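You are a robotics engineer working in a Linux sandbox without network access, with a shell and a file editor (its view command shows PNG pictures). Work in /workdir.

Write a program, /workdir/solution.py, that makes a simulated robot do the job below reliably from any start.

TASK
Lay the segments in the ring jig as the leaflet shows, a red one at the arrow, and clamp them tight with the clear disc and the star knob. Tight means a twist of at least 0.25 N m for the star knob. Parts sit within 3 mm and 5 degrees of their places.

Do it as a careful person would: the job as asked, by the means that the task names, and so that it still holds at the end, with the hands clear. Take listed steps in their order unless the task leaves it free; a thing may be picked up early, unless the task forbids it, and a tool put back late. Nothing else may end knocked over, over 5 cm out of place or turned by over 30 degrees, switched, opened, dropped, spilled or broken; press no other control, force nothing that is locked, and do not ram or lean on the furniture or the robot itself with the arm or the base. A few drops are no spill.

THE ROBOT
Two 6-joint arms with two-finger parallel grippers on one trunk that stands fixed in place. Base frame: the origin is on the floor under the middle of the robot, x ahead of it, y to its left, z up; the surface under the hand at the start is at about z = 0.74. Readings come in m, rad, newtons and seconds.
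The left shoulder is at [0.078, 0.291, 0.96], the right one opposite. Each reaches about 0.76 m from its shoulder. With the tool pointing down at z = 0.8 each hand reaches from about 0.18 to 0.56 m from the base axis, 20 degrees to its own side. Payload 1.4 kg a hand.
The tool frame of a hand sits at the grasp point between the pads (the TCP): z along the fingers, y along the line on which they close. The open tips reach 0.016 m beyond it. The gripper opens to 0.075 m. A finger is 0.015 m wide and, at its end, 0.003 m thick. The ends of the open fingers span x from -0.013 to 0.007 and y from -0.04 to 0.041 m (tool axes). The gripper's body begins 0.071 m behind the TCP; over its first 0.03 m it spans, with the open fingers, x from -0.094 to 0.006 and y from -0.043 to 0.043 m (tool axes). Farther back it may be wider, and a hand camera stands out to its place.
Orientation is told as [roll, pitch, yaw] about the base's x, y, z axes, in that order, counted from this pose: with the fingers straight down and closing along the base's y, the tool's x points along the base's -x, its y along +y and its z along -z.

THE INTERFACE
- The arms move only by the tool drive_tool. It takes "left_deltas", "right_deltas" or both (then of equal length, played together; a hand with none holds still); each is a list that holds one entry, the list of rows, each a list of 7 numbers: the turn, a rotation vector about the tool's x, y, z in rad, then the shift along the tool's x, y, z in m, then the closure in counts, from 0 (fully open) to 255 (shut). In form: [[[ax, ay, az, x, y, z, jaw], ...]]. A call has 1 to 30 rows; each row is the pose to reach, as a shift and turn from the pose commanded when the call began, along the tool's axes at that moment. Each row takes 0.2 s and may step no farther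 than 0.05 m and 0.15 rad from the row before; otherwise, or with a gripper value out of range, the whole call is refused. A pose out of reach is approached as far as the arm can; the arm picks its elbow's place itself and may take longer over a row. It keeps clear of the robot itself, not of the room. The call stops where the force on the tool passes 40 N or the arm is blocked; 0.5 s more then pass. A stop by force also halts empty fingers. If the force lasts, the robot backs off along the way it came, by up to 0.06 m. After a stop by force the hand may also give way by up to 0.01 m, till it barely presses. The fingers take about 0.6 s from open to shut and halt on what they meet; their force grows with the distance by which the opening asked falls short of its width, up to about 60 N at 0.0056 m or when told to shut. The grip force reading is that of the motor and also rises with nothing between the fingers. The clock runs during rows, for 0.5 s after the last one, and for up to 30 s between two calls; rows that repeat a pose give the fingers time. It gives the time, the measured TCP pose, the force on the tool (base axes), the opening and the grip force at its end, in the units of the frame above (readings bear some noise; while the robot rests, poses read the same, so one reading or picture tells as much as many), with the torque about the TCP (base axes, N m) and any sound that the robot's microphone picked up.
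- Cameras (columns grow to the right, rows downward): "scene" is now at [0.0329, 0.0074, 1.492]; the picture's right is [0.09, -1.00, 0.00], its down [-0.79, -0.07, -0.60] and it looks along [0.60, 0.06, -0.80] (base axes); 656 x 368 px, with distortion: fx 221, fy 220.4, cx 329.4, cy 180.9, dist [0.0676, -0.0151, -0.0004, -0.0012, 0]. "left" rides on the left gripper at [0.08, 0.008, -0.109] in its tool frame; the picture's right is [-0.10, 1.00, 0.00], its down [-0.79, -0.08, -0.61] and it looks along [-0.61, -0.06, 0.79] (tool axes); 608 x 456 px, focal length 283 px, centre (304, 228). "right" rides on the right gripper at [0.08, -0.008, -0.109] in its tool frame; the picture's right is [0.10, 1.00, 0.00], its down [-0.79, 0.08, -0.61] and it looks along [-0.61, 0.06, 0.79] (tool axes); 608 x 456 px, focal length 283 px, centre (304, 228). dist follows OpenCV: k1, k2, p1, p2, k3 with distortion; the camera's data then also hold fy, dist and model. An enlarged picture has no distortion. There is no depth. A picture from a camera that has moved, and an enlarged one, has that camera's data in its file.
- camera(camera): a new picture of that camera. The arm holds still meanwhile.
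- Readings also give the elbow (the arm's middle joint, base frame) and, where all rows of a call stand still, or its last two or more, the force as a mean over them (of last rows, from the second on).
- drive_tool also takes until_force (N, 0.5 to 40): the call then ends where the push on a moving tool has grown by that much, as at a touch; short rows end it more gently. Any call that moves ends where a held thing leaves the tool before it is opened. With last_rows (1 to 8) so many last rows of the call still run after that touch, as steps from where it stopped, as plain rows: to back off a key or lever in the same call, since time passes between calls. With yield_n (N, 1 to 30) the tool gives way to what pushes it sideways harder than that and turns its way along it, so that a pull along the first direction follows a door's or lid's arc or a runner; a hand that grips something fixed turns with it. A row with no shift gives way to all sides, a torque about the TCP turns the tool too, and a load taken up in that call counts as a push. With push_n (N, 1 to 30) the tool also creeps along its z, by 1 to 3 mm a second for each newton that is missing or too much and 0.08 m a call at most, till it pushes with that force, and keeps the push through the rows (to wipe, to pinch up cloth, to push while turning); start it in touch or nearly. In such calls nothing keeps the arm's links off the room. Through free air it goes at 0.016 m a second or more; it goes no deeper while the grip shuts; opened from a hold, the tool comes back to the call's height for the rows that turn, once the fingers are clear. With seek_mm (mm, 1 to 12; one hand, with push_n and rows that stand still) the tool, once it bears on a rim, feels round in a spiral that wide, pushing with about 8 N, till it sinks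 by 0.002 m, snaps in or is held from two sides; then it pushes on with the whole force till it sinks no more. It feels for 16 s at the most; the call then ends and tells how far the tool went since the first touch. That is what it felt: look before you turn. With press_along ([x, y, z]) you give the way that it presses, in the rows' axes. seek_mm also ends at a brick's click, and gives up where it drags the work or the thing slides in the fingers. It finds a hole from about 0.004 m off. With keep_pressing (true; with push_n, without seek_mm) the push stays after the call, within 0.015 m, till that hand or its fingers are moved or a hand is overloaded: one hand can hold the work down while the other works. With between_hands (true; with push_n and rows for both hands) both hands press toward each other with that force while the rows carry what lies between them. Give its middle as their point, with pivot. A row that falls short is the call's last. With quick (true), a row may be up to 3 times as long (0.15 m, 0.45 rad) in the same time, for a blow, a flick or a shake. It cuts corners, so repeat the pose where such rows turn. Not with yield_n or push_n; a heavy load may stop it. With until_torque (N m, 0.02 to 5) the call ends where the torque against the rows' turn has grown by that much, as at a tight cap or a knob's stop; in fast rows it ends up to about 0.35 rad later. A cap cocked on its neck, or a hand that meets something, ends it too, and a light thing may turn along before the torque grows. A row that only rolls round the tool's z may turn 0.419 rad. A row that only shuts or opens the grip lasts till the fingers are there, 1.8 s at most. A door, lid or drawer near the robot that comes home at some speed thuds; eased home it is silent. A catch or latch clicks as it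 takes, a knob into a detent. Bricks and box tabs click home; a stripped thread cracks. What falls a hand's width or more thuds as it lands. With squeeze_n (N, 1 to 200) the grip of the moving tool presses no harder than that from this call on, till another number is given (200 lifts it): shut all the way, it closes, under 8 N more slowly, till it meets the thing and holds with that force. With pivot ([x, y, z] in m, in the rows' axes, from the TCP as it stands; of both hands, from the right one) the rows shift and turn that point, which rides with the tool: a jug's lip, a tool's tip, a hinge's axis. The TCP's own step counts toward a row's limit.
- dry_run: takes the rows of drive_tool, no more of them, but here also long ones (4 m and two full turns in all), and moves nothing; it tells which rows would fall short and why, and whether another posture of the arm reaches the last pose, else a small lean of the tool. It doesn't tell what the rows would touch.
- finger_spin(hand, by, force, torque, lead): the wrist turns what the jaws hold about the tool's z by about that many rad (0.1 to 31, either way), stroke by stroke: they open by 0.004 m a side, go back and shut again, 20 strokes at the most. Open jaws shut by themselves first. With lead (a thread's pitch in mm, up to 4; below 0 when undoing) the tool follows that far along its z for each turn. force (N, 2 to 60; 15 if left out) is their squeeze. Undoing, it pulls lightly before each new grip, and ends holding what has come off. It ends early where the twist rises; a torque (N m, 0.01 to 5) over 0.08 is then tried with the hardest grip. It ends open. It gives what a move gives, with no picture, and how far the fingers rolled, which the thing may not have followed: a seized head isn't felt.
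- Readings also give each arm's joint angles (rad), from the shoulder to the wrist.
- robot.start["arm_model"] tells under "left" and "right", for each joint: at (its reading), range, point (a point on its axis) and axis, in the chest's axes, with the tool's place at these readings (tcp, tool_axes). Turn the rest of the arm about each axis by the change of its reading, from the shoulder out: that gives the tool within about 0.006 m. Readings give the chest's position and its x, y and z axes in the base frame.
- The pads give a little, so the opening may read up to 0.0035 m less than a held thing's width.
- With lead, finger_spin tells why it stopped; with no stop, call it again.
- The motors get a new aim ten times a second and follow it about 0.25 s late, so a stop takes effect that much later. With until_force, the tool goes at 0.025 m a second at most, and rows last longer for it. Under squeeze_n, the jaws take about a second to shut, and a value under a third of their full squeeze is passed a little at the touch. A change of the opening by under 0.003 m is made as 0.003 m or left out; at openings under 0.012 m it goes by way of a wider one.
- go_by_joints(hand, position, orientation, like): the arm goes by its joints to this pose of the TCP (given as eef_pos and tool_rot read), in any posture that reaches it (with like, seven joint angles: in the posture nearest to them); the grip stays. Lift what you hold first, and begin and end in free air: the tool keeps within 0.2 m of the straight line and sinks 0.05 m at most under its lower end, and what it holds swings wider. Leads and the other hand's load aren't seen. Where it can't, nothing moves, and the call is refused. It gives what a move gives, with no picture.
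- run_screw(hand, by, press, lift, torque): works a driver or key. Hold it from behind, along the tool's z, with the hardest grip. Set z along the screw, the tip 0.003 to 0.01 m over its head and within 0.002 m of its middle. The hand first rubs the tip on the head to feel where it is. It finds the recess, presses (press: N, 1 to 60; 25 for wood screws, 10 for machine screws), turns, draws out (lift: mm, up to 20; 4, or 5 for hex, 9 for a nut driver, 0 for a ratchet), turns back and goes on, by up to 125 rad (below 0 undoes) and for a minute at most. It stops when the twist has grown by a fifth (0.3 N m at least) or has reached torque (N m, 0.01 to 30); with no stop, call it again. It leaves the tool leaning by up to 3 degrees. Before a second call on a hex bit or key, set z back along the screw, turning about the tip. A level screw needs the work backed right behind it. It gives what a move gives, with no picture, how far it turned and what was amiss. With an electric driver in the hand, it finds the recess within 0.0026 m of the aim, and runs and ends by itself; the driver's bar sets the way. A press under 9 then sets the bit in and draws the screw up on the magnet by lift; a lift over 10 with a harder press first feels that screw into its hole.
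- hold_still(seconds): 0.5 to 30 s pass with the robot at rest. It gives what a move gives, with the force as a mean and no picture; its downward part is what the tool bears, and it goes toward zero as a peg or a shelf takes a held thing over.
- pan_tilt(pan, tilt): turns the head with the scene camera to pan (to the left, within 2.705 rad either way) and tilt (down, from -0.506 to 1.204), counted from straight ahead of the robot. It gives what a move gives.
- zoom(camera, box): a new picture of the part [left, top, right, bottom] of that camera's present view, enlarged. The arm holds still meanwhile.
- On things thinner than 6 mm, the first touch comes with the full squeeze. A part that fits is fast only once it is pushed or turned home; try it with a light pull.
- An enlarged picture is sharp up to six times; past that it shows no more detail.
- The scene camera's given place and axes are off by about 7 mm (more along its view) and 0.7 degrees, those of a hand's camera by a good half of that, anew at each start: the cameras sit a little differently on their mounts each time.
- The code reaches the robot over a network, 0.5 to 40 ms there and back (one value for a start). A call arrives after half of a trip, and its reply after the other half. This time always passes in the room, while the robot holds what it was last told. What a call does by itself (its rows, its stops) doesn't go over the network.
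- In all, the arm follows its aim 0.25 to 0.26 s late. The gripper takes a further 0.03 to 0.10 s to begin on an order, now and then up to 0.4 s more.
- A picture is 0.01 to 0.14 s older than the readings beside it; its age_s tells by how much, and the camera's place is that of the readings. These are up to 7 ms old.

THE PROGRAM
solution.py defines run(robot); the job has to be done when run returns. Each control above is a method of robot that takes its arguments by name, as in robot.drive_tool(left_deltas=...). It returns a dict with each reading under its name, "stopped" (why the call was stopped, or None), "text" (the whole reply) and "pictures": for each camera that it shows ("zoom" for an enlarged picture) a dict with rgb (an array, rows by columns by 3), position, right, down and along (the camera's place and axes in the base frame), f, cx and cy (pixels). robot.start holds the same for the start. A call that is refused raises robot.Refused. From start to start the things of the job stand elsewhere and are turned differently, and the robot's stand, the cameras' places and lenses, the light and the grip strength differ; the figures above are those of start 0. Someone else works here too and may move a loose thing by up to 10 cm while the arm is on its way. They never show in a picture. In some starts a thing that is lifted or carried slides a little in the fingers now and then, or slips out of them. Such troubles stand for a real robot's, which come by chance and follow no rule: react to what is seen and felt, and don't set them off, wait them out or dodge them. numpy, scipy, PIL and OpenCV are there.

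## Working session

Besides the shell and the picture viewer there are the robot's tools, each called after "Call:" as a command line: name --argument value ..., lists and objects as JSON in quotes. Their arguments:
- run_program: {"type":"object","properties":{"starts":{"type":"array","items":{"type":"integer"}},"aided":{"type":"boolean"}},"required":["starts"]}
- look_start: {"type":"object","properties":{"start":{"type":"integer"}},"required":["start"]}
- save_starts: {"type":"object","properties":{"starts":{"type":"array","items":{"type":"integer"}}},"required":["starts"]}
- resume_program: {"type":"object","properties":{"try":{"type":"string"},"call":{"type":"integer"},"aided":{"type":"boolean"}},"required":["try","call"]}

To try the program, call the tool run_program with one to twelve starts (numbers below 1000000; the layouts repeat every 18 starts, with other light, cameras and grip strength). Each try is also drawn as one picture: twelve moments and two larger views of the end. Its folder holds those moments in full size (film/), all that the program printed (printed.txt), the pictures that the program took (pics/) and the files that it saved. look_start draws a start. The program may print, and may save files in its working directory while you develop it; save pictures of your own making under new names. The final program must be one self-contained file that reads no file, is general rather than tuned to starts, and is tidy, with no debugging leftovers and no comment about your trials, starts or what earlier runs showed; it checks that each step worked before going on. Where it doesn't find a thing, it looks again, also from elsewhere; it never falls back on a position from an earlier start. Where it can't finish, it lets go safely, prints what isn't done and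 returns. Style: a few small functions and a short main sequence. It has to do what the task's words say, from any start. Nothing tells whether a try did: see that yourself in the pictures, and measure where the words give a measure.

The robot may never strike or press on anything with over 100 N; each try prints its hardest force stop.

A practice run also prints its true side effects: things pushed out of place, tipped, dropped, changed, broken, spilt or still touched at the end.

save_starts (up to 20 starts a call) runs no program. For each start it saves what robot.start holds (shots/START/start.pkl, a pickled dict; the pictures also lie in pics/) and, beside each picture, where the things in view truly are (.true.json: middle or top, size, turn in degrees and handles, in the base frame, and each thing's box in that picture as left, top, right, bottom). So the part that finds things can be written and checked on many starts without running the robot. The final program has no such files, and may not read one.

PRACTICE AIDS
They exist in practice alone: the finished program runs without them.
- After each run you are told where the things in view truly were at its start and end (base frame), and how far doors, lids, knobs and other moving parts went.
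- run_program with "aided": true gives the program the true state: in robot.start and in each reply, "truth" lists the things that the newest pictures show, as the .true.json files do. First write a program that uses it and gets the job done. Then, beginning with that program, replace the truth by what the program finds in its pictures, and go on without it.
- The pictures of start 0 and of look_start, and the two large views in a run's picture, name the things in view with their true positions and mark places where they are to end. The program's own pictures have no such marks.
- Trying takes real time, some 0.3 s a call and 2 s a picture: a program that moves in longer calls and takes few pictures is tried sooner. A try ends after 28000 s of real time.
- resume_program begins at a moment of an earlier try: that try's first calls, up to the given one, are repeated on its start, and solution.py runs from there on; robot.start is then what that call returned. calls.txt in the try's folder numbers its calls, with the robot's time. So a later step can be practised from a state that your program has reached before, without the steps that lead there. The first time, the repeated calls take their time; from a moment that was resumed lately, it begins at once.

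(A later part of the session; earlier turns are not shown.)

```bash
cd /workdir; ls -R runs/003_start0; cat runs/003_start0/calls.txt; head -c 5000 runs/003_start0/printed.txt
```

```text
runs/003_start0:
calls.txt
film
film.png
pics
printed.txt
solution.py

runs/003_start0/film:
00_0s.png
01_0s.png
02_0s.png
03_4s.png
04_4s.png
05_4s.png
06_4s.png
07_4s.png
08_4s.png
09_7s.png
10_7s.png
11_7s.png

runs/003_start0/pics:
000_left.json
000_left.png
000_right.json
000_right.png
000_scene.json
000_scene.png
004_scene.json
004_scene.png
005_zoom.json
005_zoom.png
006_zoom.json
006_zoom.png
007_zoom.json
007_zoom.png
008_zoom.json
008_zoom.png
010_right.json
010_right.png
011_zoom.json
011_zoom.png
1 1.4 s go_by_joints
2 2.8 s go_by_joints
3 4.0 s pan_tilt
4 4.0 s camera
5 4.0 s zoom
6 4.0 s zoom
7 4.1 s zoom
8 4.1 s zoom
9 5.5 s go_by_joints
10 5.5 s camera
11 5.6 s zoom
12 6.7 s drive_tool
13 6.7 s dry_run
t: 1.4
left_eef_pos: [0.2527, 0.4215, 0.9994]
left_tool_rot: [0.005, 0.005, 0.003]
left_ft_force: [0.9, -0.4, 0.5]
left_wrist_torque: [0.04, -0.02, 0.01]
left_grip_width: 0.075
left_gripper_force: 0.0
left_joint angles: [-0.471, -0.019, 0.0, 1.768, 1.395, 1.578, -0.466]
left_elbow: [0.0731, 0.307, 1.2239]
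right_eef_pos: [0.3128, -0.1128, 0.9723]
right_tool_rot: [0.016, 0.001, 0.007]
right_ft_force: [0.0, -0.2, 1.1]
right_wrist_torque: [-0.02, 0.01, -0.03]
right_grip_width: 0.075
right_gripper_force: 0.1
right_joint angles: [0.559, 0.297, 0.0, 1.513, 1.325, 1.557, 0.55]
right_elbow: [0.1419, -0.249, 1.2119]
chest position: [0.0001, 0.0001, 0.9601]
chest axes: [[1.0, 0.0001, 0.0], [-0.0001, 1.0, 0.0], [0.0, 0.0, 1.0]]
head pan, tilt: [0.094, 0.922]
t: 2.8
left_eef_pos: [0.2527, 0.4216, 0.9993]
left_tool_rot: [0.005, 0.005, 0.003]
left_ft_force: [0.6, 0.3, 0.5]
left_wrist_torque: [0.02, 0.0, -0.01]
left_grip_width: 0.075
left_gripper_force: 0.2
left_joint angles: [-0.471, -0.019, 0.0, 1.77, 1.393, 1.578, -0.468]
left_elbow: [0.0731, 0.307, 1.2239]
right_eef_pos: [0.2558, -0.4249, 0.9983]
right_tool_rot: [-0.023, -0.009, -0.005]
right_ft_force: [1.0, -0.9, 0.3]
right_wrist_torque: [-0.02, -0.01, -0.06]
right_grip_width: 0.075
right_gripper_force: 0.2
right_joint angles: [-0.471, -0.021, 0.0, 1.772, 1.374, 1.588, -0.466]
right_elbow: [0.073, -0.3071, 1.2241]
chest position: [0.0001, 0.0001, 0.9601]
chest axes: [[1.0, -0.0001, 0.0], [0.0001, 1.0, 0.0], [0.0, 0.0, 1.0]]
head pan, tilt: [0.094, 0.922]
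t: 4.0
left_eef_pos: [0.2527, 0.4217, 0.9993]
left_tool_rot: [0.005, 0.005, 0.003]
left_ft_force: [0.9, -0.4, 0.7]
left_wrist_torque: [-0.02, 0.01, 0.0]
left_grip_width: 0.075
left_gripper_force: 0.1
left_joint angles: [-0.471, -0.019, 0.0, 1.77, 1.393, 1.578, -0.468]
left_elbow: [0.0731, 0.307, 1.2239]
right_eef_pos: [0.2553, -0.4246, 0.9984]
right_tool_rot: [-0.021, -0.005, -0.005]
right_ft_force: [1.3, -0.2, 0.7]
right_wrist_torque: [-0.02, -0.05, -0.02]
right_grip_width: 0.075
right_gripper_force: 0.1
right_joint angles: [-0.471, -0.021, 0.0, 1.772, 1.375, 1.588, -0.466]
right_elbow: [0.073, -0.3071, 1.2241]
chest position: [0.0001, 0.0001, 0.9601]
chest axes: [[1.0, 0.0, 0.0], [0.0, 1.0, 0.0], [0.0, 0.0, 1.0]]
head pan, tilt: [-0.201, 0.85] dict_keys([])
3.56 times; it has an f, cx and cy of its own {'position': array([ 0.0358, -0.0167,  1.4977]), 'right': array([-0.1998, -0.9798,  0.    ]), 'down': array([-0.7365,  0.1502, -0.6596]), 'along': array([ 0.6463, -0.1318, -0.7516]), 'f': 787.8, 'cx': 342.9, 'cy': 265.4, 'age_s': 0.05, 'rgb': (373, 656, 3)}
6.24 times; it has an f, cx and cy of its own {'position': array([ 0.0358, -0.0167,  1.4977]), 'right': array([-0.1998, -0.9798,  0.    ]), 'down': array([-0.7365,  0.1502, -0.6596]), 'along': array([ 0.6463, -0.1318, -0.7516]), 'f': 1379.0, 'cx': 280.6, 'cy': -38.1, 'age_s': 0.047, 'rgb': (373, 656, 3)}
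4.18 times; it has an f, cx and cy of its own {'position': array([ 0.0358, -0.0167,  1.4977]), 'right': array([-0.1998, -0.9798,  0.    ]), 'down': array([-0.7364,  0.1502, -0.6596]), 'along': array([ 0.6463, -0.1318, -0.7516]), 'f': 923.0, 'cx': 575.3, 'cy': -0.4, 'age_s': 0.044, 'rgb': (373, 656, 3)}
4.56 times; it has an f, cx and cy of its own {'position': array([ 0.0358, -0.0167,  1.4977]), 'right': array([-0.1999, -0.9798,  0.    ]), 'down': array([-0.7364,  0.1502, -0.6596]), 'along': array([ 0.6463, -0.1318, -0.7516]), 'f': 1006.7, 'cx': -10.6, 'cy': 77.2, 'age_s': 0.04, 'rgb': (373, 656, 3)}
t: 5.5
left_eef_pos: [0.2525, 0.4218, 0.9993]
left_tool_rot: [0.005, 0.005, 0.003]
left_ft_force: [0.4, 0.7, 0.6]
left_wrist_torque: [0.0, 0.0, 0.01]
left_grip_width: 0.075
left_gripper_force: 0.0
left_joint angles: [-0.471, -0.019, 0.0, 1.77, 1.393, 1.578, -0.468]
left_elbow: [0.0731, 0.307, 1.2239]
right_eef_pos: [0.4825, -0.1355, 0.9065]
right_tool_rot: [0.014, -0.024, 0.016]
right_ft_force: [0.7, -0.1, 0.1]
right_wrist_torque: [0.02, 0.04, 0.05]
right_grip_width: 0.075
right_gripper_force: 0.1
right_joint angles: [0.339, 0.979, 0.0, 0.67, 1.464, 1.566, 0.323]
right_elbow: [0.2861, -0.2201, 1.1071]
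chest position: [0.0001, 0.0002, 0.9601]
chest axes: [[1.0, 0.0002, 0.0], [-0.0002, 1.0, 0.0], [0.0, 0.0, 1.0]]
head pan, tilt: [-0.201, 0.85]
2.03 times; it has an f, cx and cy of its own {'position': array([ 0.3992, -0.1458,  1.0126]), 'right': array([-0.1148,  0.9933,  0.0103]), 'down': array([0.7703, 0.0825, 0.6322]), 'along': array([ 0.6272,  0.0806, -0.7747]), 'f': 573.0, 'cx': 304.0, 'cy': 360.7, 'age_s': 0.026, 'rgb': (456, 608, 3)}
t: 6.7
left_eef_pos: [0.2525, 0.4217, 0.9992]
left_tool_rot: [0.005, 0.005, 0.003]
left_ft_force: [1.6, 0.0, 0.2]
left_wrist_torque: [0.04, 0.03, 0.01]
left_grip_width: 0.075
left_gripper_force: 0.1
left_joint angles: [-0.471, -0.019, 0.0, 1.77, 1.393, 1.578, -0.468]
left_elbow: [0.0731, 0.307, 1.2239]
right_eef_pos: [0.4806, -0.1371, 0.8486]
right_tool_rot: [0.009, -0.011, 0.012]
right_ft_force: [0.9, 0.3, 0.2]
right_wrist_torque: [-0
```

View /workdir/runs/003_start0/film.png

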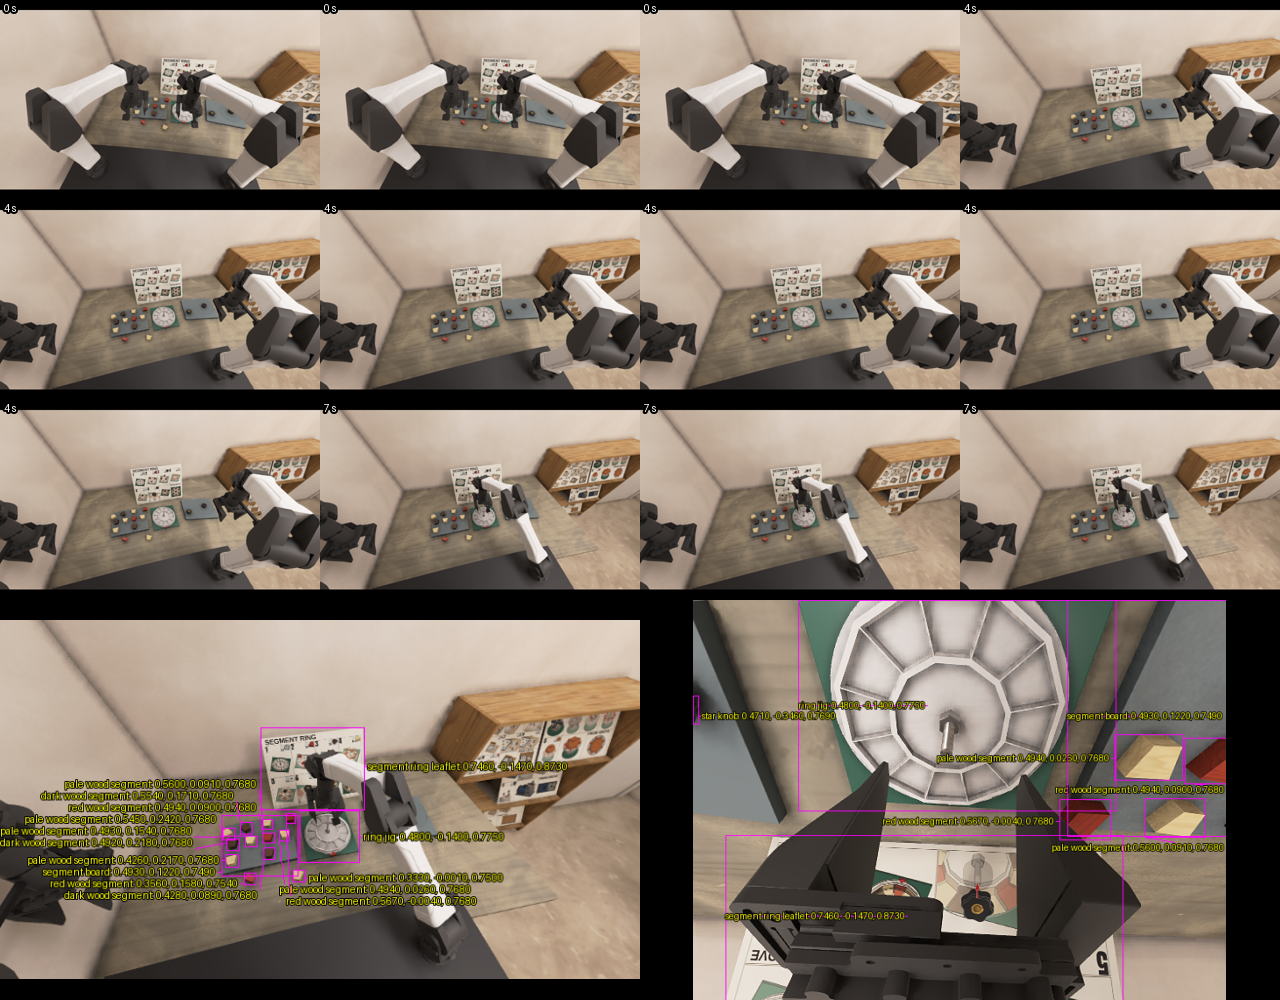

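View /workdir/runs/003_start0/pics/005_zoom.png

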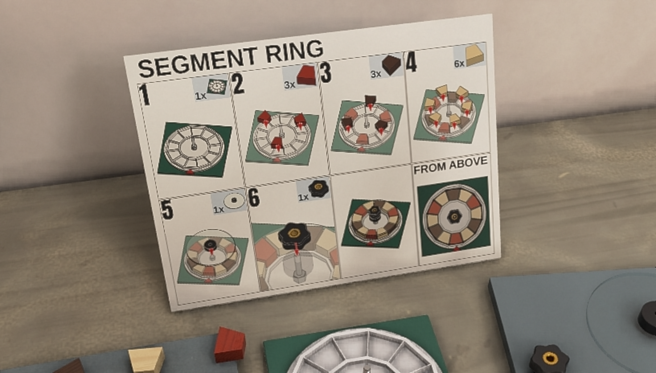

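View /workdir/runs/003_start0/pics/006_zoom.png

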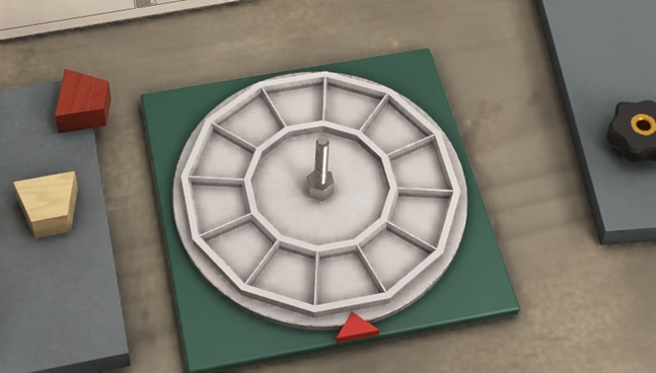

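View /workdir/runs/003_start0/pics/007_zoom.png

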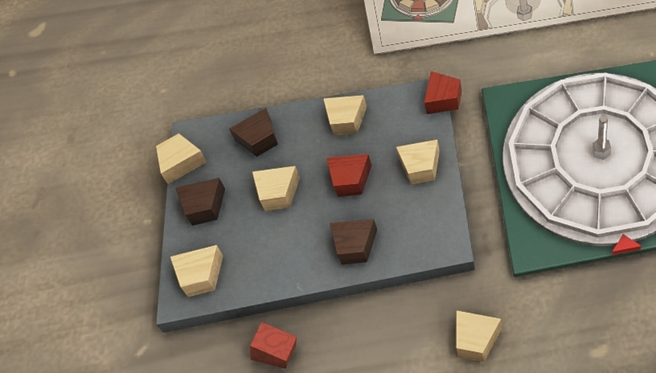

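View /workdir/runs/003_start0/pics/008_zoom.png

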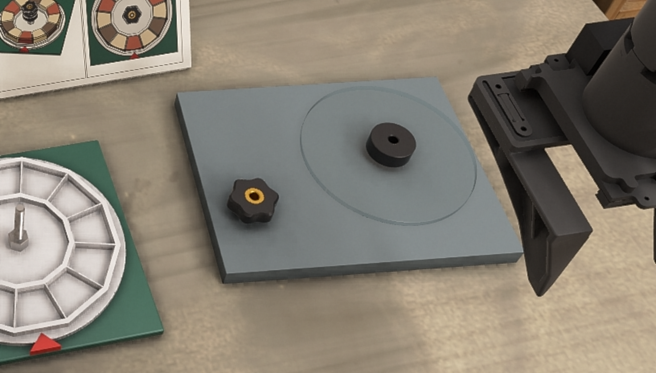

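View /workdir/runs/003_start0/pics/011_zoom.png

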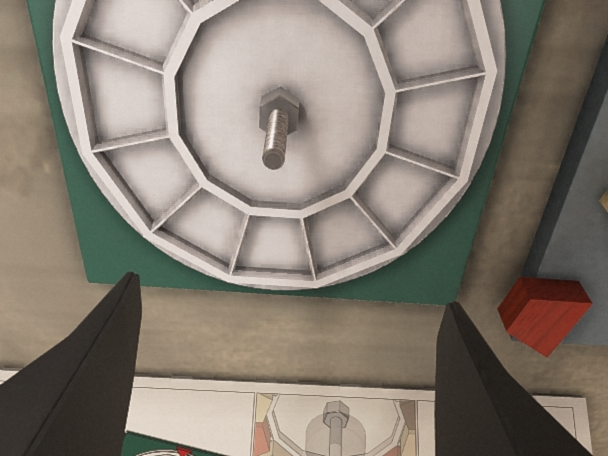

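```bash
cd /workdir; mkdir -p v; cat > mont.py <<'E'
import sys,cv2,numpy as np
def mont(ims,cols,w=None,out='v/m.png'):
    ims=[cv2.imread(i) if isinstance(i,str) else i for i in ims]
    w=w or ims[0].shape[1]
    ims=[cv2.resize(i,(w,int(i.shape[0]*w/i.shape[1])),interpolation=cv2.INTER_AREA if w<i.shape[1] else cv2.INTER_CUBIC) for i in ims]
    h=max(i.shape[0] for i in ims)
    rows=(len(ims)+cols-1)//cols
    M=np.zeros((rows*h,cols*w,3),np.uint8)
    for k,i in enumerate(ims): M[k//cols*h:k//cols*h+i.shape[0],k%cols*w:k%cols*w+w]=i
    cv2.imwrite(out,M)
if __name__=='__main__':
    mont(sys.argv[3:],int(sys.argv[1]),int(sys.argv[2]))
E
python3 mont.py 4 400 $(for s in $(seq 1 16); do echo shots/$s/pics/000_right.png; done)
cat > solution.py <<'E'
import numpy as np, pickle
def run(robot):
    s=robot.start
    r=robot.go_by_joints(hand='left',position=[0.15,0.55,1.0],orientation=[0,0,0.9])
    r=robot.go_by_joints(hand='right',position=[0.15,-0.55,1.0],orientation=[0,0,-0.9])
    r=robot.pan_tilt(pan=-0.1,tilt=0.95)
    r=robot.camera(camera='scene')
    p=r['pictures']['scene']
    jy=[t for t in r['truth'] if t['name']=='ring jig'][0]['centre'][1] if isinstance(r['truth'],list) else [t for t in r['truth']['things'] if t['name']=='ring jig'][0]['centre'][1]
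    out=[r]
    def proj(X):
        d=np.array(X)-p['position']; z=d@p['along']
        return p['cx']+p['f']*(d@p['right'])/z, p['cy']+p['f']*(d@p['down'])/z
    for X,w in [((0.746,jy,0.87),0.2),((0.48,jy,0.76),0.2),((0.49,jy+0.28,0.76),0.3),((0.48,jy-0.3,0.76),0.22)]:
        u,v=proj(X); w=w*p['f']/0.88
        r=robot.zoom(camera='scene',box=[int(u-w),int(v-w*.56),int(u+w),int(v+w*.56)])
        out.append(r)
    pickle.dump(out,open('log.pkl','wb'))
E
```

```text
(no output)
```

View /workdir/v/m.png

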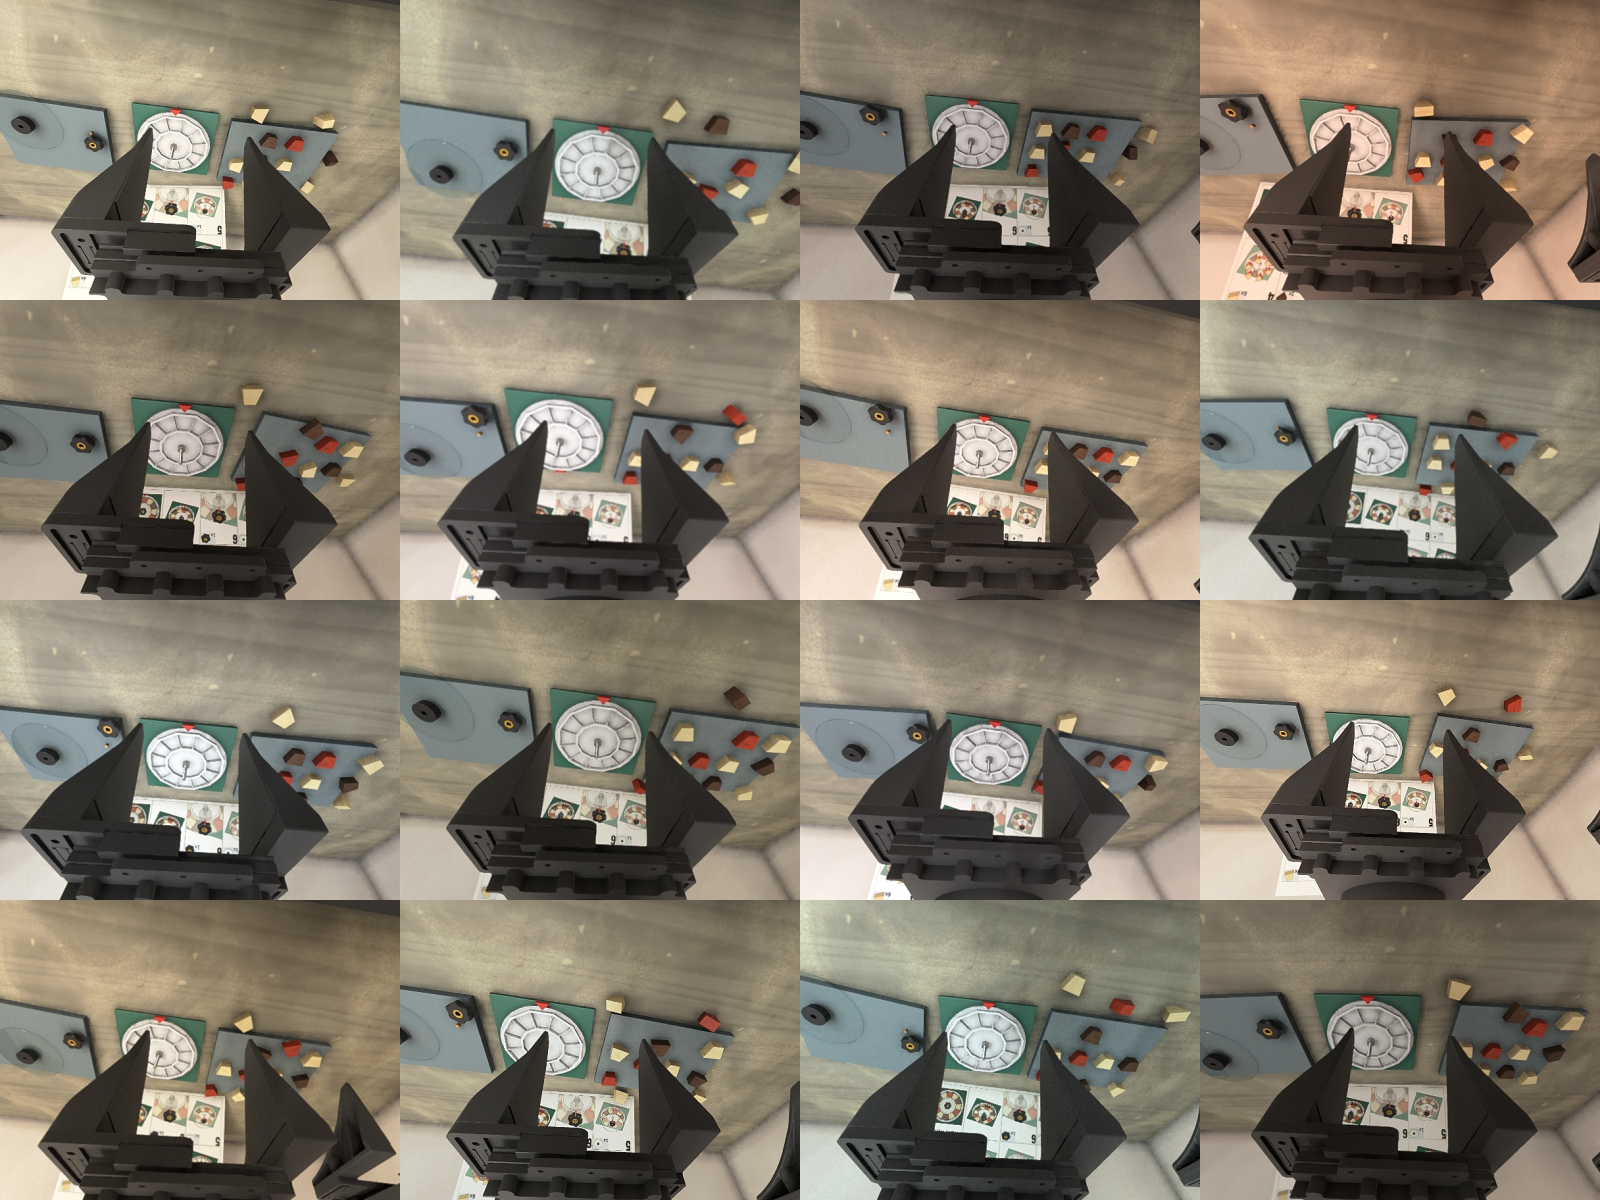

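Call:
run_program --starts '[1,2,6,12,14]' --aided true

```text
start 1: the program ran to its end; ended at 5 s after 8 calls; force stops 1, the hardest at 129 N; side effects: none; picture: runs/004_start1/film.png
truly, at the start (base frame, m): ring jig middle [0.48, -0.24, 0.775], turned -90.0 degrees; red wood segment middle [0.49, -0.012, 0.768], turned -96.0 degrees; pale wood segment middle [0.363, 0.1, 0.755], turned 106.0 degrees; dark wood segment middle [0.617, 0.038, 0.754], turned 83.0 degrees; pale wood segment middle [0.366, -0.054, 0.75], turned -8.0 degrees; red wood segment middle [0.424, 0.052, 0.768], turned -93.0 degrees; pale wood segment middle [0.583, -0.019, 0.768], turned 18.0 degrees; dark wood segment middle [0.471, 0.173, 0.754], turned -158.0 degrees; pale wood segment middle [0.511, -0.074, 0.768], turned -1.0 degrees; red wood segment middle [0.582, -0.079, 0.768], turned -170.0 degrees; pale wood segment middle [0.49, 0.052, 0.768], turned -93.0 degrees; dark wood segment middle [0.424, -0.012, 0.768], turned -96.0 degrees; pale wood segment middle [0.576, 0.16, 0.763], turned 45.0 degrees; press disc middle [0.456, -0.584, 0.769], turned -132.0 degrees; star knob middle [0.487, -0.432, 0.769], turned -180.0 degrees; segment board middle [0.49, 0.02, 0.749], turned -90.0 degrees
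truly, at the end (base frame, m): ring jig middle [0.48, -0.24, 0.775], turned -90.0 degrees; red wood segment middle [0.49, -0.012, 0.768], turned -96.0 degrees; pale wood segment middle [0.363, 0.1, 0.755], turned 106.0 degrees; dark wood segment middle [0.617, 0.038, 0.754], turned 83.0 degrees; pale wood segment middle [0.366, -0.054, 0.75], turned -8.0 degrees; red wood segment middle [0.424, 0.052, 0.768], turned -93.0 degrees; pale wood segment middle [0.583, -0.019, 0.768], turned 18.0 degrees; dark wood segment middle [0.471, 0.173, 0.754], turned -158.0 degrees; pale wood segment middle [0.511, -0.074, 0.768], turned -1.0 degrees; red wood segment middle [0.582, -0.079, 0.768], turned -170.0 degrees; pale wood segment middle [0.49, 0.052, 0.768], turned -93.0 degrees; dark wood segment middle [0.424, -0.012, 0.768], turned -96.0 degrees; pale wood segment middle [0.576, 0.16, 0.763], turned 45.0 degrees; press disc middle [0.456, -0.584, 0.769], turned -132.0 degrees; star knob middle [0.487, -0.432, 0.769], turned -180.0 degrees; press board middle [0.501, -0.534, 0.753], turned -92.0 degrees

start 2: the program ran to its end; ended at 5 s after 8 calls; force stops 1, the hardest at 56 N; side effects: none; picture: runs/004_start2/film.png
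truly, at the start (base frame, m): ring jig middle [0.48, -0.14, 0.775], turned -90.0 degrees; red wood segment middle [0.497, 0.105, 0.768], turned 80.0 degrees; pale wood segment middle [0.393, 0.261, 0.763], turned -49.0 degrees; dark wood segment middle [0.565, 0.17, 0.768], turned -125.0 degrees; pale wood segment middle [0.334, -0.015, 0.75], turned 156.0 degrees; red wood segment middle [0.422, 0.155, 0.768], turned -90.0 degrees; pale wood segment middle [0.557, 0.099, 0.768], turned -93.0 degrees; dark wood segment middle [0.494, 0.327, 0.75], turned -20.0 degrees; pale wood segment middle [0.471, 0.045, 0.768], turned -34.0 degrees; red wood segment middle [0.56, 0.035, 0.768], turned -80.0 degrees; pale wood segment middle [0.473, 0.165, 0.768], turned -111.0 degrees; dark wood segment middle [0.346, 0.075, 0.75], turned 90.0 degrees; pale wood segment middle [0.549, 0.251, 0.768], turned 119.0 degrees; press disc middle [0.532, -0.472, 0.769], turned 91.0 degrees; star knob middle [0.45, -0.325, 0.769], turned -91.0 degrees; segment board middle [0.489, 0.127, 0.749], turned -87.0 degrees
truly, at the end (base frame, m): ring jig middle [0.48, -0.14, 0.775], turned -90.0 degrees; red wood segment middle [0.497, 0.105, 0.768], turned 80.0 degrees; pale wood segment middle [0.393, 0.261, 0.763], turned -49.0 degrees; dark wood segment middle [0.565, 0.17, 0.768], turned -125.0 degrees; pale wood segment middle [0.334, -0.015, 0.75], turned 156.0 degrees; red wood segment middle [0.422, 0.155, 0.768], turned -90.0 degrees; pale wood segment middle [0.557, 0.099, 0.768], turned -93.0 degrees; dark wood segment middle [0.494, 0.327, 0.75], turned -20.0 degrees; pale wood segment middle [0.471, 0.045, 0.768], turned -34.0 degrees; red wood segment middle [0.56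, 0.035, 0.768], turned -80.0 degrees; pale wood segment middle [0.473, 0.165, 0.768], turned -111.0 degrees; dark wood segment middle [0.346, 0.075, 0.75], turned 90.0 degrees; pale wood segment middle [0.549, 0.251, 0.768], turned 119.0 degrees; press disc middle [0.532, -0.472, 0.769], turned 91.0 degrees; star knob middle [0.45, -0.325, 0.769], turned -91.0 degrees; press board middle [0.488, -0.421, 0.753], turned -91.0 degrees

start 6: the program ran to its end; ended at 5 s after 8 calls; force stops 1, the hardest at 121 N; side effects: none; picture: runs/004_start6/film.png
truly, at the start (base frame, m): ring jig middle [0.464, -0.203, 0.775], turned 88.0 degrees; red wood segment middle [0.497, 0.035, 0.768], turned -99.0 degrees; pale wood segment middle [0.414, 0.182, 0.768], turned 27.0 degrees; dark wood segment middle [0.629, 0.107, 0.754], turned 88.0 degrees; pale wood segment middle [0.348, -0.048, 0.75], turned -8.0 degrees; red wood segment middle [0.376, 0.148, 0.755], turned 63.0 degrees; pale wood segment middle [0.591, 0.03, 0.768], turned -173.0 degrees; dark wood segment middle [0.503, 0.163, 0.768], turned -89.0 degrees; pale wood segment middle [0.494, -0.029, 0.768], turned -93.0 degrees; red wood segment middle [0.56, -0.032, 0.768], turned -86.0 degrees; pale wood segment middle [0.5, 0.099, 0.768], turned -96.0 degrees; dark wood segment middle [0.418, 0.044, 0.768], turned -18.0 degrees; pale wood segment middle [0.563, 0.233, 0.754], turned 162.0 degrees; press disc middle [0.52, -0.504, 0.769], turned -166.0 degrees; star knob middle [0.408, -0.351, 0.769], turned -5.0 degrees; segment board middle [0.498, 0.067, 0.749], turned -93.0 degrees
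truly, at the end (base frame, m): ring jig middle [0.464, -0.203, 0.775], turned 88.0 degrees; red wood segment middle [0.497, 0.035, 0.768], turned -99.0 degrees; pale wood segment middle [0.414, 0.182, 0.768], turned 27.0 degrees; dark wood segment middle [0.629, 0.107, 0.754], turned 88.0 degrees; pale wood segment middle [0.348, -0.048, 0.75], turned -8.0 degrees; red wood segment middle [0.376, 0.148, 0.755], turned 63.0 degrees; pale wood segment middle [0.591, 0.03, 0.768], turned -173.0 degrees; dark wood segment middle [0.503, 0.163, 0.768], turned -89.0 degrees; pale wood segment middle [0.494, -0.029, 0.768], turned -93.0 degrees; red wood segment middle [0.56, -0.032, 0.768], turned -86.0 degrees; pale wood segment middle [0.5, 0.099, 0.768], turned -96.0 degrees; dark wood segment middle [0.418, 0.044, 0.768], turned -18.0 degrees; pale wood segment middle [0.563, 0.233, 0.754], turned 162.0 degrees; press disc middle [0.52, -0.504, 0.769], turned -166.0 degrees; star knob middle [0.408, -0.351, 0.769], turned -5.0 degrees; press board middle [0.494, -0.458, 0.753], turned -90.0 degrees

start 12: the program ran to its end; ended at 5 s after 8 calls; force stops 0; side effects: none; picture: runs/004_start12/film.png
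truly, at the start (base frame, m): ring jig middle [0.512, -0.231, 0.775], turned 0.0 degrees; red wood segment middle [0.505, 0.025, 0.768], turned -100.0 degrees; pale wood segment middle [0.504, 0.215, 0.754], turned 137.0 degrees; dark wood segment middle [0.633, 0.056, 0.754], turned 66.0 degrees; pale wood segment middle [0.348, -0.056, 0.75], turned -141.0 degrees; red wood segment middle [0.361, 0.108, 0.75], turned -156.0 degrees; pale wood segment middle [0.6, 0.013, 0.768], turned -164.0 degrees; dark wood segment middle [0.54, 0.154, 0.768], turned -68.0 degrees; pale wood segment middle [0.49, -0.052, 0.768], turned -29.0 degrees; red wood segment middle [0.593, -0.063, 0.768], turned -53.0 degrees; pale wood segment middle [0.545, 0.091, 0.768], turned 161.0 degrees; dark wood segment middle [0.439, 0.03, 0.768], turned -100.0 degrees; pale wood segment middle [0.607, 0.15, 0.768], turned -33.0 degrees; press disc middle [0.48, -0.556, 0.769], turned -20.0 degrees; star knob middle [0.455, -0.42, 0.769], turned -89.0 degrees; segment board middle [0.508, 0.057, 0.749], turned -94.0 degrees
truly, at the end (base frame, m): ring jig middle [0.512, -0.231, 0.775], turned 0.0 degrees; red wood segment middle [0.505, 0.025, 0.768], turned -100.0 degrees; pale wood segment middle [0.504, 0.215, 0.754], turned 137.0 degrees; dark wood segment middle [0.633, 0.056, 0.754], turned 66.0 degrees; pale wood segment middle [0.348, -0.056, 0.75], turned -141.0 degrees; red wood segment middle [0.361, 0.108, 0.75], turned -156.0 degrees; pale wood segment middle [0.6, 0.013, 0.768], turned -164.0 degrees; dark wood segment middle [0.54, 0.154, 0.768], turned -68.0 degrees; pale wood segment middle [0.49, -0.052, 0.768], turned -29.0 degrees; red wood segment middle [0.593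, -0.063, 0.768], turned -53.0 degrees; pale wood segment middle [0.545, 0.091, 0.768], turned 161.0 degrees; dark wood segment middle [0.439, 0.03, 0.768], turned -100.0 degrees; pale wood segment middle [0.607, 0.15, 0.768], turned -33.0 degrees; press disc middle [0.48, -0.556, 0.769], turned -20.0 degrees; star knob middle [0.455, -0.42, 0.769], turned -89.0 degrees; segment board middle [0.508, 0.057, 0.749], turned -94.0 degrees

start 14: the program ran to its end; ended at 5 s after 8 calls; force stops 0; side effects: none; picture: runs/004_start14/film.png
truly, at the start (base frame, m): ring jig middle [0.48, -0.24, 0.775], turned -90.0 degrees; red wood segment middle [0.483, -0.014, 0.768], turned -98.0 degrees; pale wood segment middle [0.422, 0.116, 0.768], turned -88.0 degrees; dark wood segment middle [0.551, 0.047, 0.768], turned -92.0 degrees; pale wood segment middle [0.359, -0.105, 0.754], turned -80.0 degrees; red wood segment middle [0.365, 0.081, 0.754], turned -104.0 degrees; pale wood segment middle [0.624, -0.038, 0.758], turned -107.0 degrees; dark wood segment middle [0.512, 0.122, 0.768], turned 72.0 degrees; pale wood segment middle [0.463, -0.079, 0.768], turned 76.0 degrees; red wood segment middle [0.546, -0.081, 0.768], turned -85.0 degrees; pale wood segment middle [0.486, 0.05, 0.768], turned -95.0 degrees; dark wood segment middle [0.437, 0.003, 0.768], turned 96.0 degrees; pale wood segment middle [0.578, 0.163, 0.755], turned -107.0 degrees; press disc middle [0.495, -0.544, 0.769], turned -89.0 degrees; star knob middle [0.415, -0.387, 0.769], turned 61.0 degrees; segment board middle [0.484, 0.018, 0.749], turned -92.0 degrees
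truly, at the end (base frame, m): ring jig middle [0.48, -0.24, 0.775], turned -90.0 degrees; red wood segment middle [0.483, -0.014, 0.768], turned -98.0 degrees; pale wood segment middle [0.422, 0.116, 0.768], turned -88.0 degrees; dark wood segment middle [0.551, 0.047, 0.768], turned -92.0 degrees; pale wood segment middle [0.359, -0.105, 0.754], turned -80.0 degrees; red wood segment middle [0.365, 0.081, 0.754], turned -104.0 degrees; pale wood segment middle [0.624, -0.038, 0.758], turned -107.0 degrees; dark wood segment middle [0.512, 0.122, 0.768], turned 72.0 degrees; pale wood segment middle [0.463, -0.079, 0.768], turned 76.0 degrees; red wood segment middle [0.546, -0.081, 0.768], turned -85.0 degrees; pale wood segment middle [0.486, 0.05, 0.768], turned -95.0 degrees; dark wood segment middle [0.437, 0.003, 0.768], turned 96.0 degrees; pale wood segment middle [0.578, 0.163, 0.755], turned -107.0 degrees; press disc middle [0.495, -0.544, 0.769], turned -89.0 degrees; star knob middle [0.415, -0.387, 0.769], turned 61.0 degrees; press board middle [0.495, -0.504, 0.753], turned -89.0 degrees
```

```bash
cd /workdir; cat runs/004_start1/calls.txt; ls runs/004_start1; python3 -c "
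import pickle
for s in (1,2,6,12):
  L=pickle.load(open(f'runs/004_start{s}/log.pkl','rb'))
  r=L[0]; print({k:v for k,v in r.items() if 'eef' in k or 'elbow' in k or 'force' in k})
print(type(r['truth']), [t['name'] for t in r['truth']])
"; python3 mont.py 3 530 runs/004_start{1,2,6,12,14}/pics/004_scene.png runs/003_start0/pics/004_scene.png
```

```text
1 1.6 s go_by_joints
2 3.3 s go_by_joints
3 4.4 s pan_tilt
4 4.4 s camera
5 4.4 s zoom
6 4.5 s zoom
7 4.5 s zoom
8 4.5 s zoom
calls.txt
film
film.png
log.pkl
pics
printed.txt
solution.py
{}
{}
{}
{}
<class 'list'> ['ring jig', 'red wood segment', 'pale wood segment', 'dark wood segment', 'pale wood segment', 'red wood segment', 'pale wood segment', 'dark wood segment', 'pale wood segment', 'red wood segment', 'pale wood segment', 'dark wood segment', 'pale wood segment', 'press disc', 'star knob', 'segment board']
```

View /workdir/v/m.png

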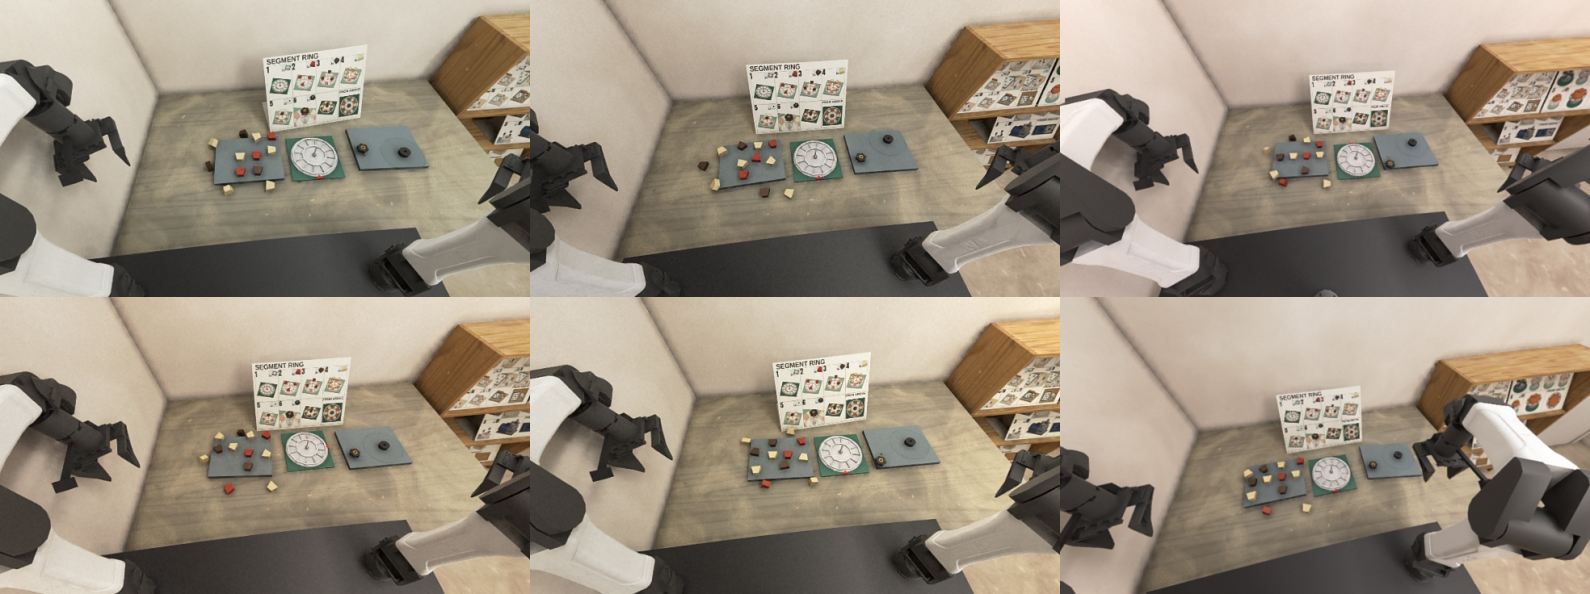

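```bash
cd /workdir; cat > t1.py <<'E'
import pickle,numpy as np,cv2
def ray(p,u,v):
    K=np.array([[p['f'],0,p['cx']],[0,p.get('fy',p['f']),p['cy']],[0,0,1]])
    x=cv2.undistortPoints(np.array([[[u,v]]],float),K,np.array(p.get('dist',np.zeros(5)),float))[0,0]
    return x[0]*p['right']+x[1]*p['down']+p['along']
def hit(p,u,v,z):
    d=ray(p,u,v); return p['position']+d*(z-p['position'][2])/d[2]
k=656/530
for s,pts in [(1,[(157,93),(110,255),(430,80)]),(2,[(672-530,103),(620-530,245)]),(6,[(1217-1060,123),(1190-1060,235)]),(12,[(167,400-297),(115,545-297)]),(14,[(697-530,395-297),(642-530,545-297)])]:
    r=pickle.load(open(f'runs/004_start{s}/log.pkl','rb'))[0]
    p=r['pictures']['scene']
    print(s,[hit(p,u*k,v*k,0.74).round(3) for u,v in pts],r['truth'][0]['centre'])
print(r['text'])
E
python3 t1.py; python3 mont.py 2 656 runs/004_start{1,2,6,12}/pics/005_zoom.png runs/004_start{6,12}/pics/006_zoom.png
```

```text
1 [array([0.944, 0.448, 0.74 ]), array([0.208, 0.447, 0.74 ]), array([ 0.899, -0.946,  0.74 ])] [0.48, -0.24, 0.775]
2 [array([0.907, 0.558, 0.74 ]), array([0.226, 0.549, 0.74 ])] [0.48, -0.14, 0.775]
6 [array([0.787, 0.534, 0.74 ]), array([0.209, 0.484, 0.74 ])] [0.464, -0.203, 0.775]
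12 [array([0.903, 0.439, 0.74 ]), array([0.204, 0.473, 0.74 ])] [0.512, -0.231, 0.775]
14 [array([0.937, 0.445, 0.74 ]), array([0.204, 0.481, 0.74 ])] [0.48, -0.24, 0.775]
taken
```

View /workdir/v/m.png

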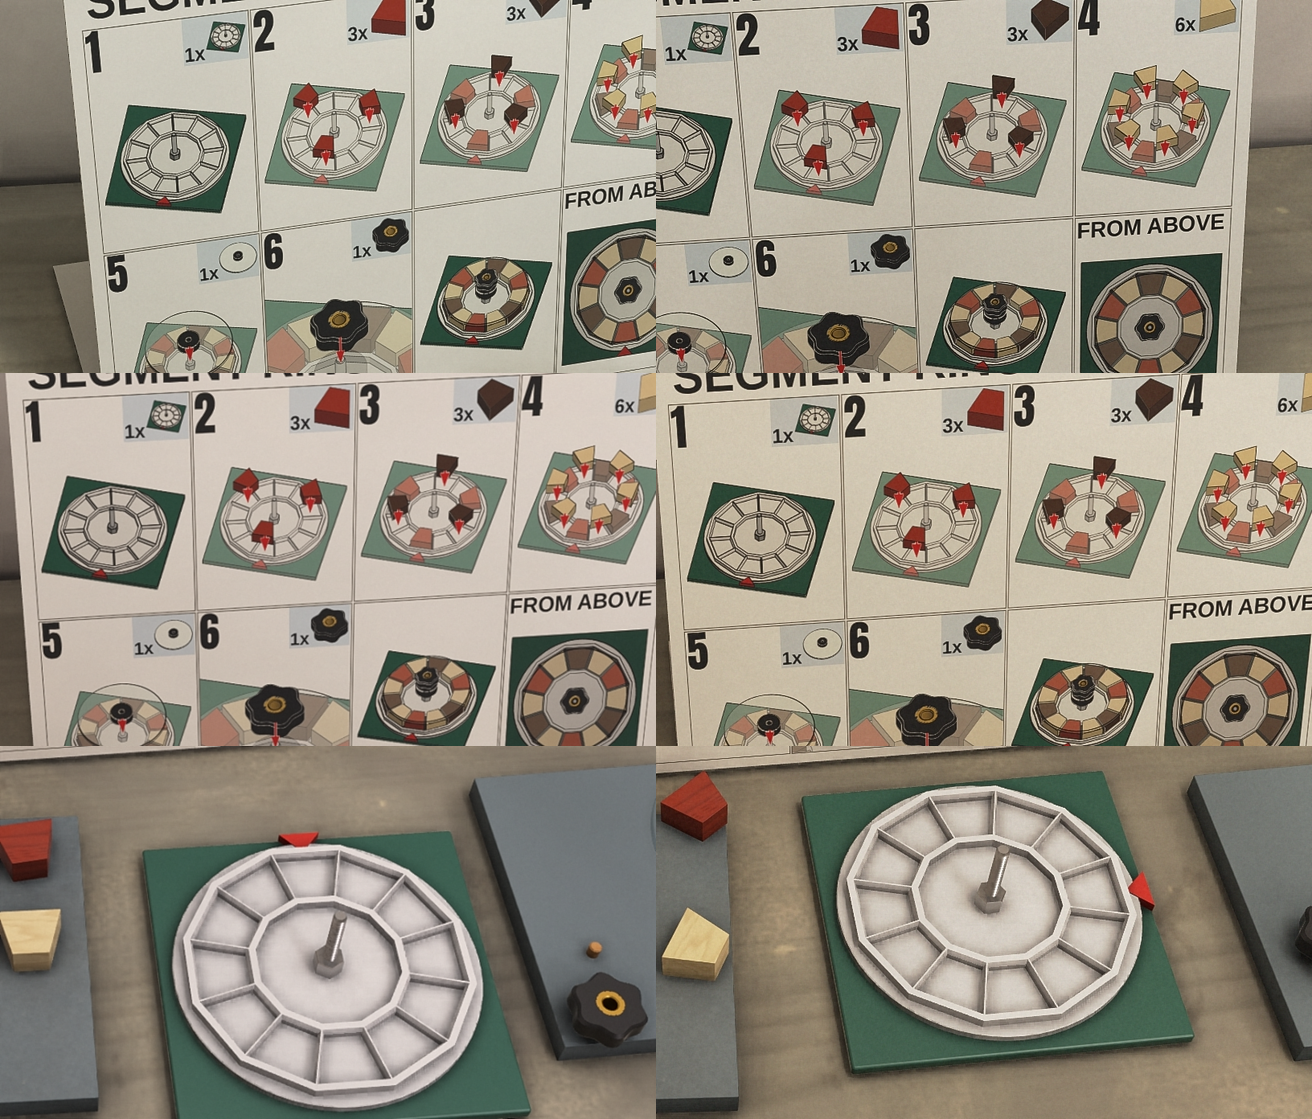

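```bash
cd /workdir; mkdir -p src; cat > devlog.txt <<'E'
class Logged:
    """dev only: records every call"""
    def __init__(s, robot):
        s._r = robot; s.start = robot.start; s.Refused = robot.Refused; s.log = [('start', {}, robot.start)]
    def __getattr__(s, name):
        f = getattr(s._r, name)
        def g(**k):
            r = f(**k); s.log.append((name, k, r)); return r
        return g
    def save(s):
        import pickle
        pickle.dump(s.log, open('log.pkl', 'wb'))
E
cat devlog.txt > solution.py; cat >> solution.py <<'E'
import numpy as np
from scipy.spatial.transform import Rotation as Rot
def run(robot):
    robot=Logged(robot)
    r=robot.go_by_joints(hand='left',position=[0.25,0.25,1.0],orientation=[0,0,0])
    r=robot.go_by_joints(hand='right',position=[0.45,-0.14,0.87],orientation=[0,0,0])
    for k in range(3): robot.hold_still(seconds=1)
    for ax,st in [(3,0.002),(4,0.002),(5,0.002),(2,0.01)]:
        for sgn,n in [(1,8),(-1,16),(1,8)]:
            for i in range(n):
                row=[0]*7; row[ax]=sgn*st
                robot.drive_tool(right_deltas=[[row]])
    for k in range(3): robot.hold_still(seconds=2)
    robot.save()
E
```

```text
(no output)
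```

Call:
run_program --starts '[0]'

```text
start 0: the program ran to its end; ended at 107 s after 136 calls; force stops 0; side effects: none; picture: runs/005_start0/film.png
truly, at the start (base frame, m): ring jig middle [0.48, -0.14, 0.775], turned -90.0 degrees; red wood segment middle [0.494, 0.09, 0.768], turned -95.0 degrees; pale wood segment middle [0.426, 0.217, 0.768], turned -85.0 degrees; dark wood segment middle [0.554, 0.171, 0.768], turned -62.0 degrees; pale wood segment middle [0.333, -0.001, 0.75], turned -112.0 degrees; red wood segment middle [0.356, 0.158, 0.754], turned -115.0 degrees; pale wood segment middle [0.56, 0.091, 0.768], turned -95.0 degrees; dark wood segment middle [0.492, 0.218, 0.768], turned -85.0 degrees; pale wood segment middle [0.494, 0.026, 0.768], turned -89.0 degrees; red wood segment middle [0.567, -0.004, 0.768], turned -15.0 degrees; pale wood segment middle [0.493, 0.154, 0.768], turned -92.0 degrees; dark wood segment middle [0.428, 0.089, 0.768], turned -95.0 degrees; pale wood segment middle [0.545, 0.242, 0.768], turned 117.0 degrees; press disc middle [0.505, -0.493, 0.769], turned 1.0 degrees; star knob middle [0.471, -0.346, 0.769], turned -97.0 degrees; segment board middle [0.493, 0.122, 0.749], turned -89.0 degrees
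truly, at the end (base frame, m): ring jig middle [0.48, -0.14, 0.775], turned -90.0 degrees; red wood segment middle [0.494, 0.09, 0.768], turned -95.0 degrees; pale wood segment middle [0.426, 0.217, 0.768], turned -85.0 degrees; dark wood segment middle [0.554, 0.171, 0.768], turned -62.0 degrees; pale wood segment middle [0.333, -0.001, 0.75], turned -112.0 degrees; red wood segment middle [0.356, 0.158, 0.754], turned -115.0 degrees; pale wood segment middle [0.56, 0.091, 0.768], turned -95.0 degrees; dark wood segment middle [0.492, 0.218, 0.768], turned -85.0 degrees; pale wood segment middle [0.494, 0.026, 0.768], turned -89.0 degrees; red wood segment middle [0.567, -0.004, 0.768], turned -15.0 degrees; pale wood segment middle [0.493, 0.154, 0.768], turned -92.0 degrees; dark wood segment middle [0.428, 0.089, 0.768], turned -95.0 degrees; pale wood segment middle [0.545, 0.242, 0.768], turned 117.0 degrees; star knob middle [0.471, -0.346, 0.769], turned -97.0 degrees; segment board middle [0.493, 0.122, 0.749], turned -89.0 degrees; segment ring leaflet middle [0.746, -0.147, 0.873], turned -89.0 degrees
```

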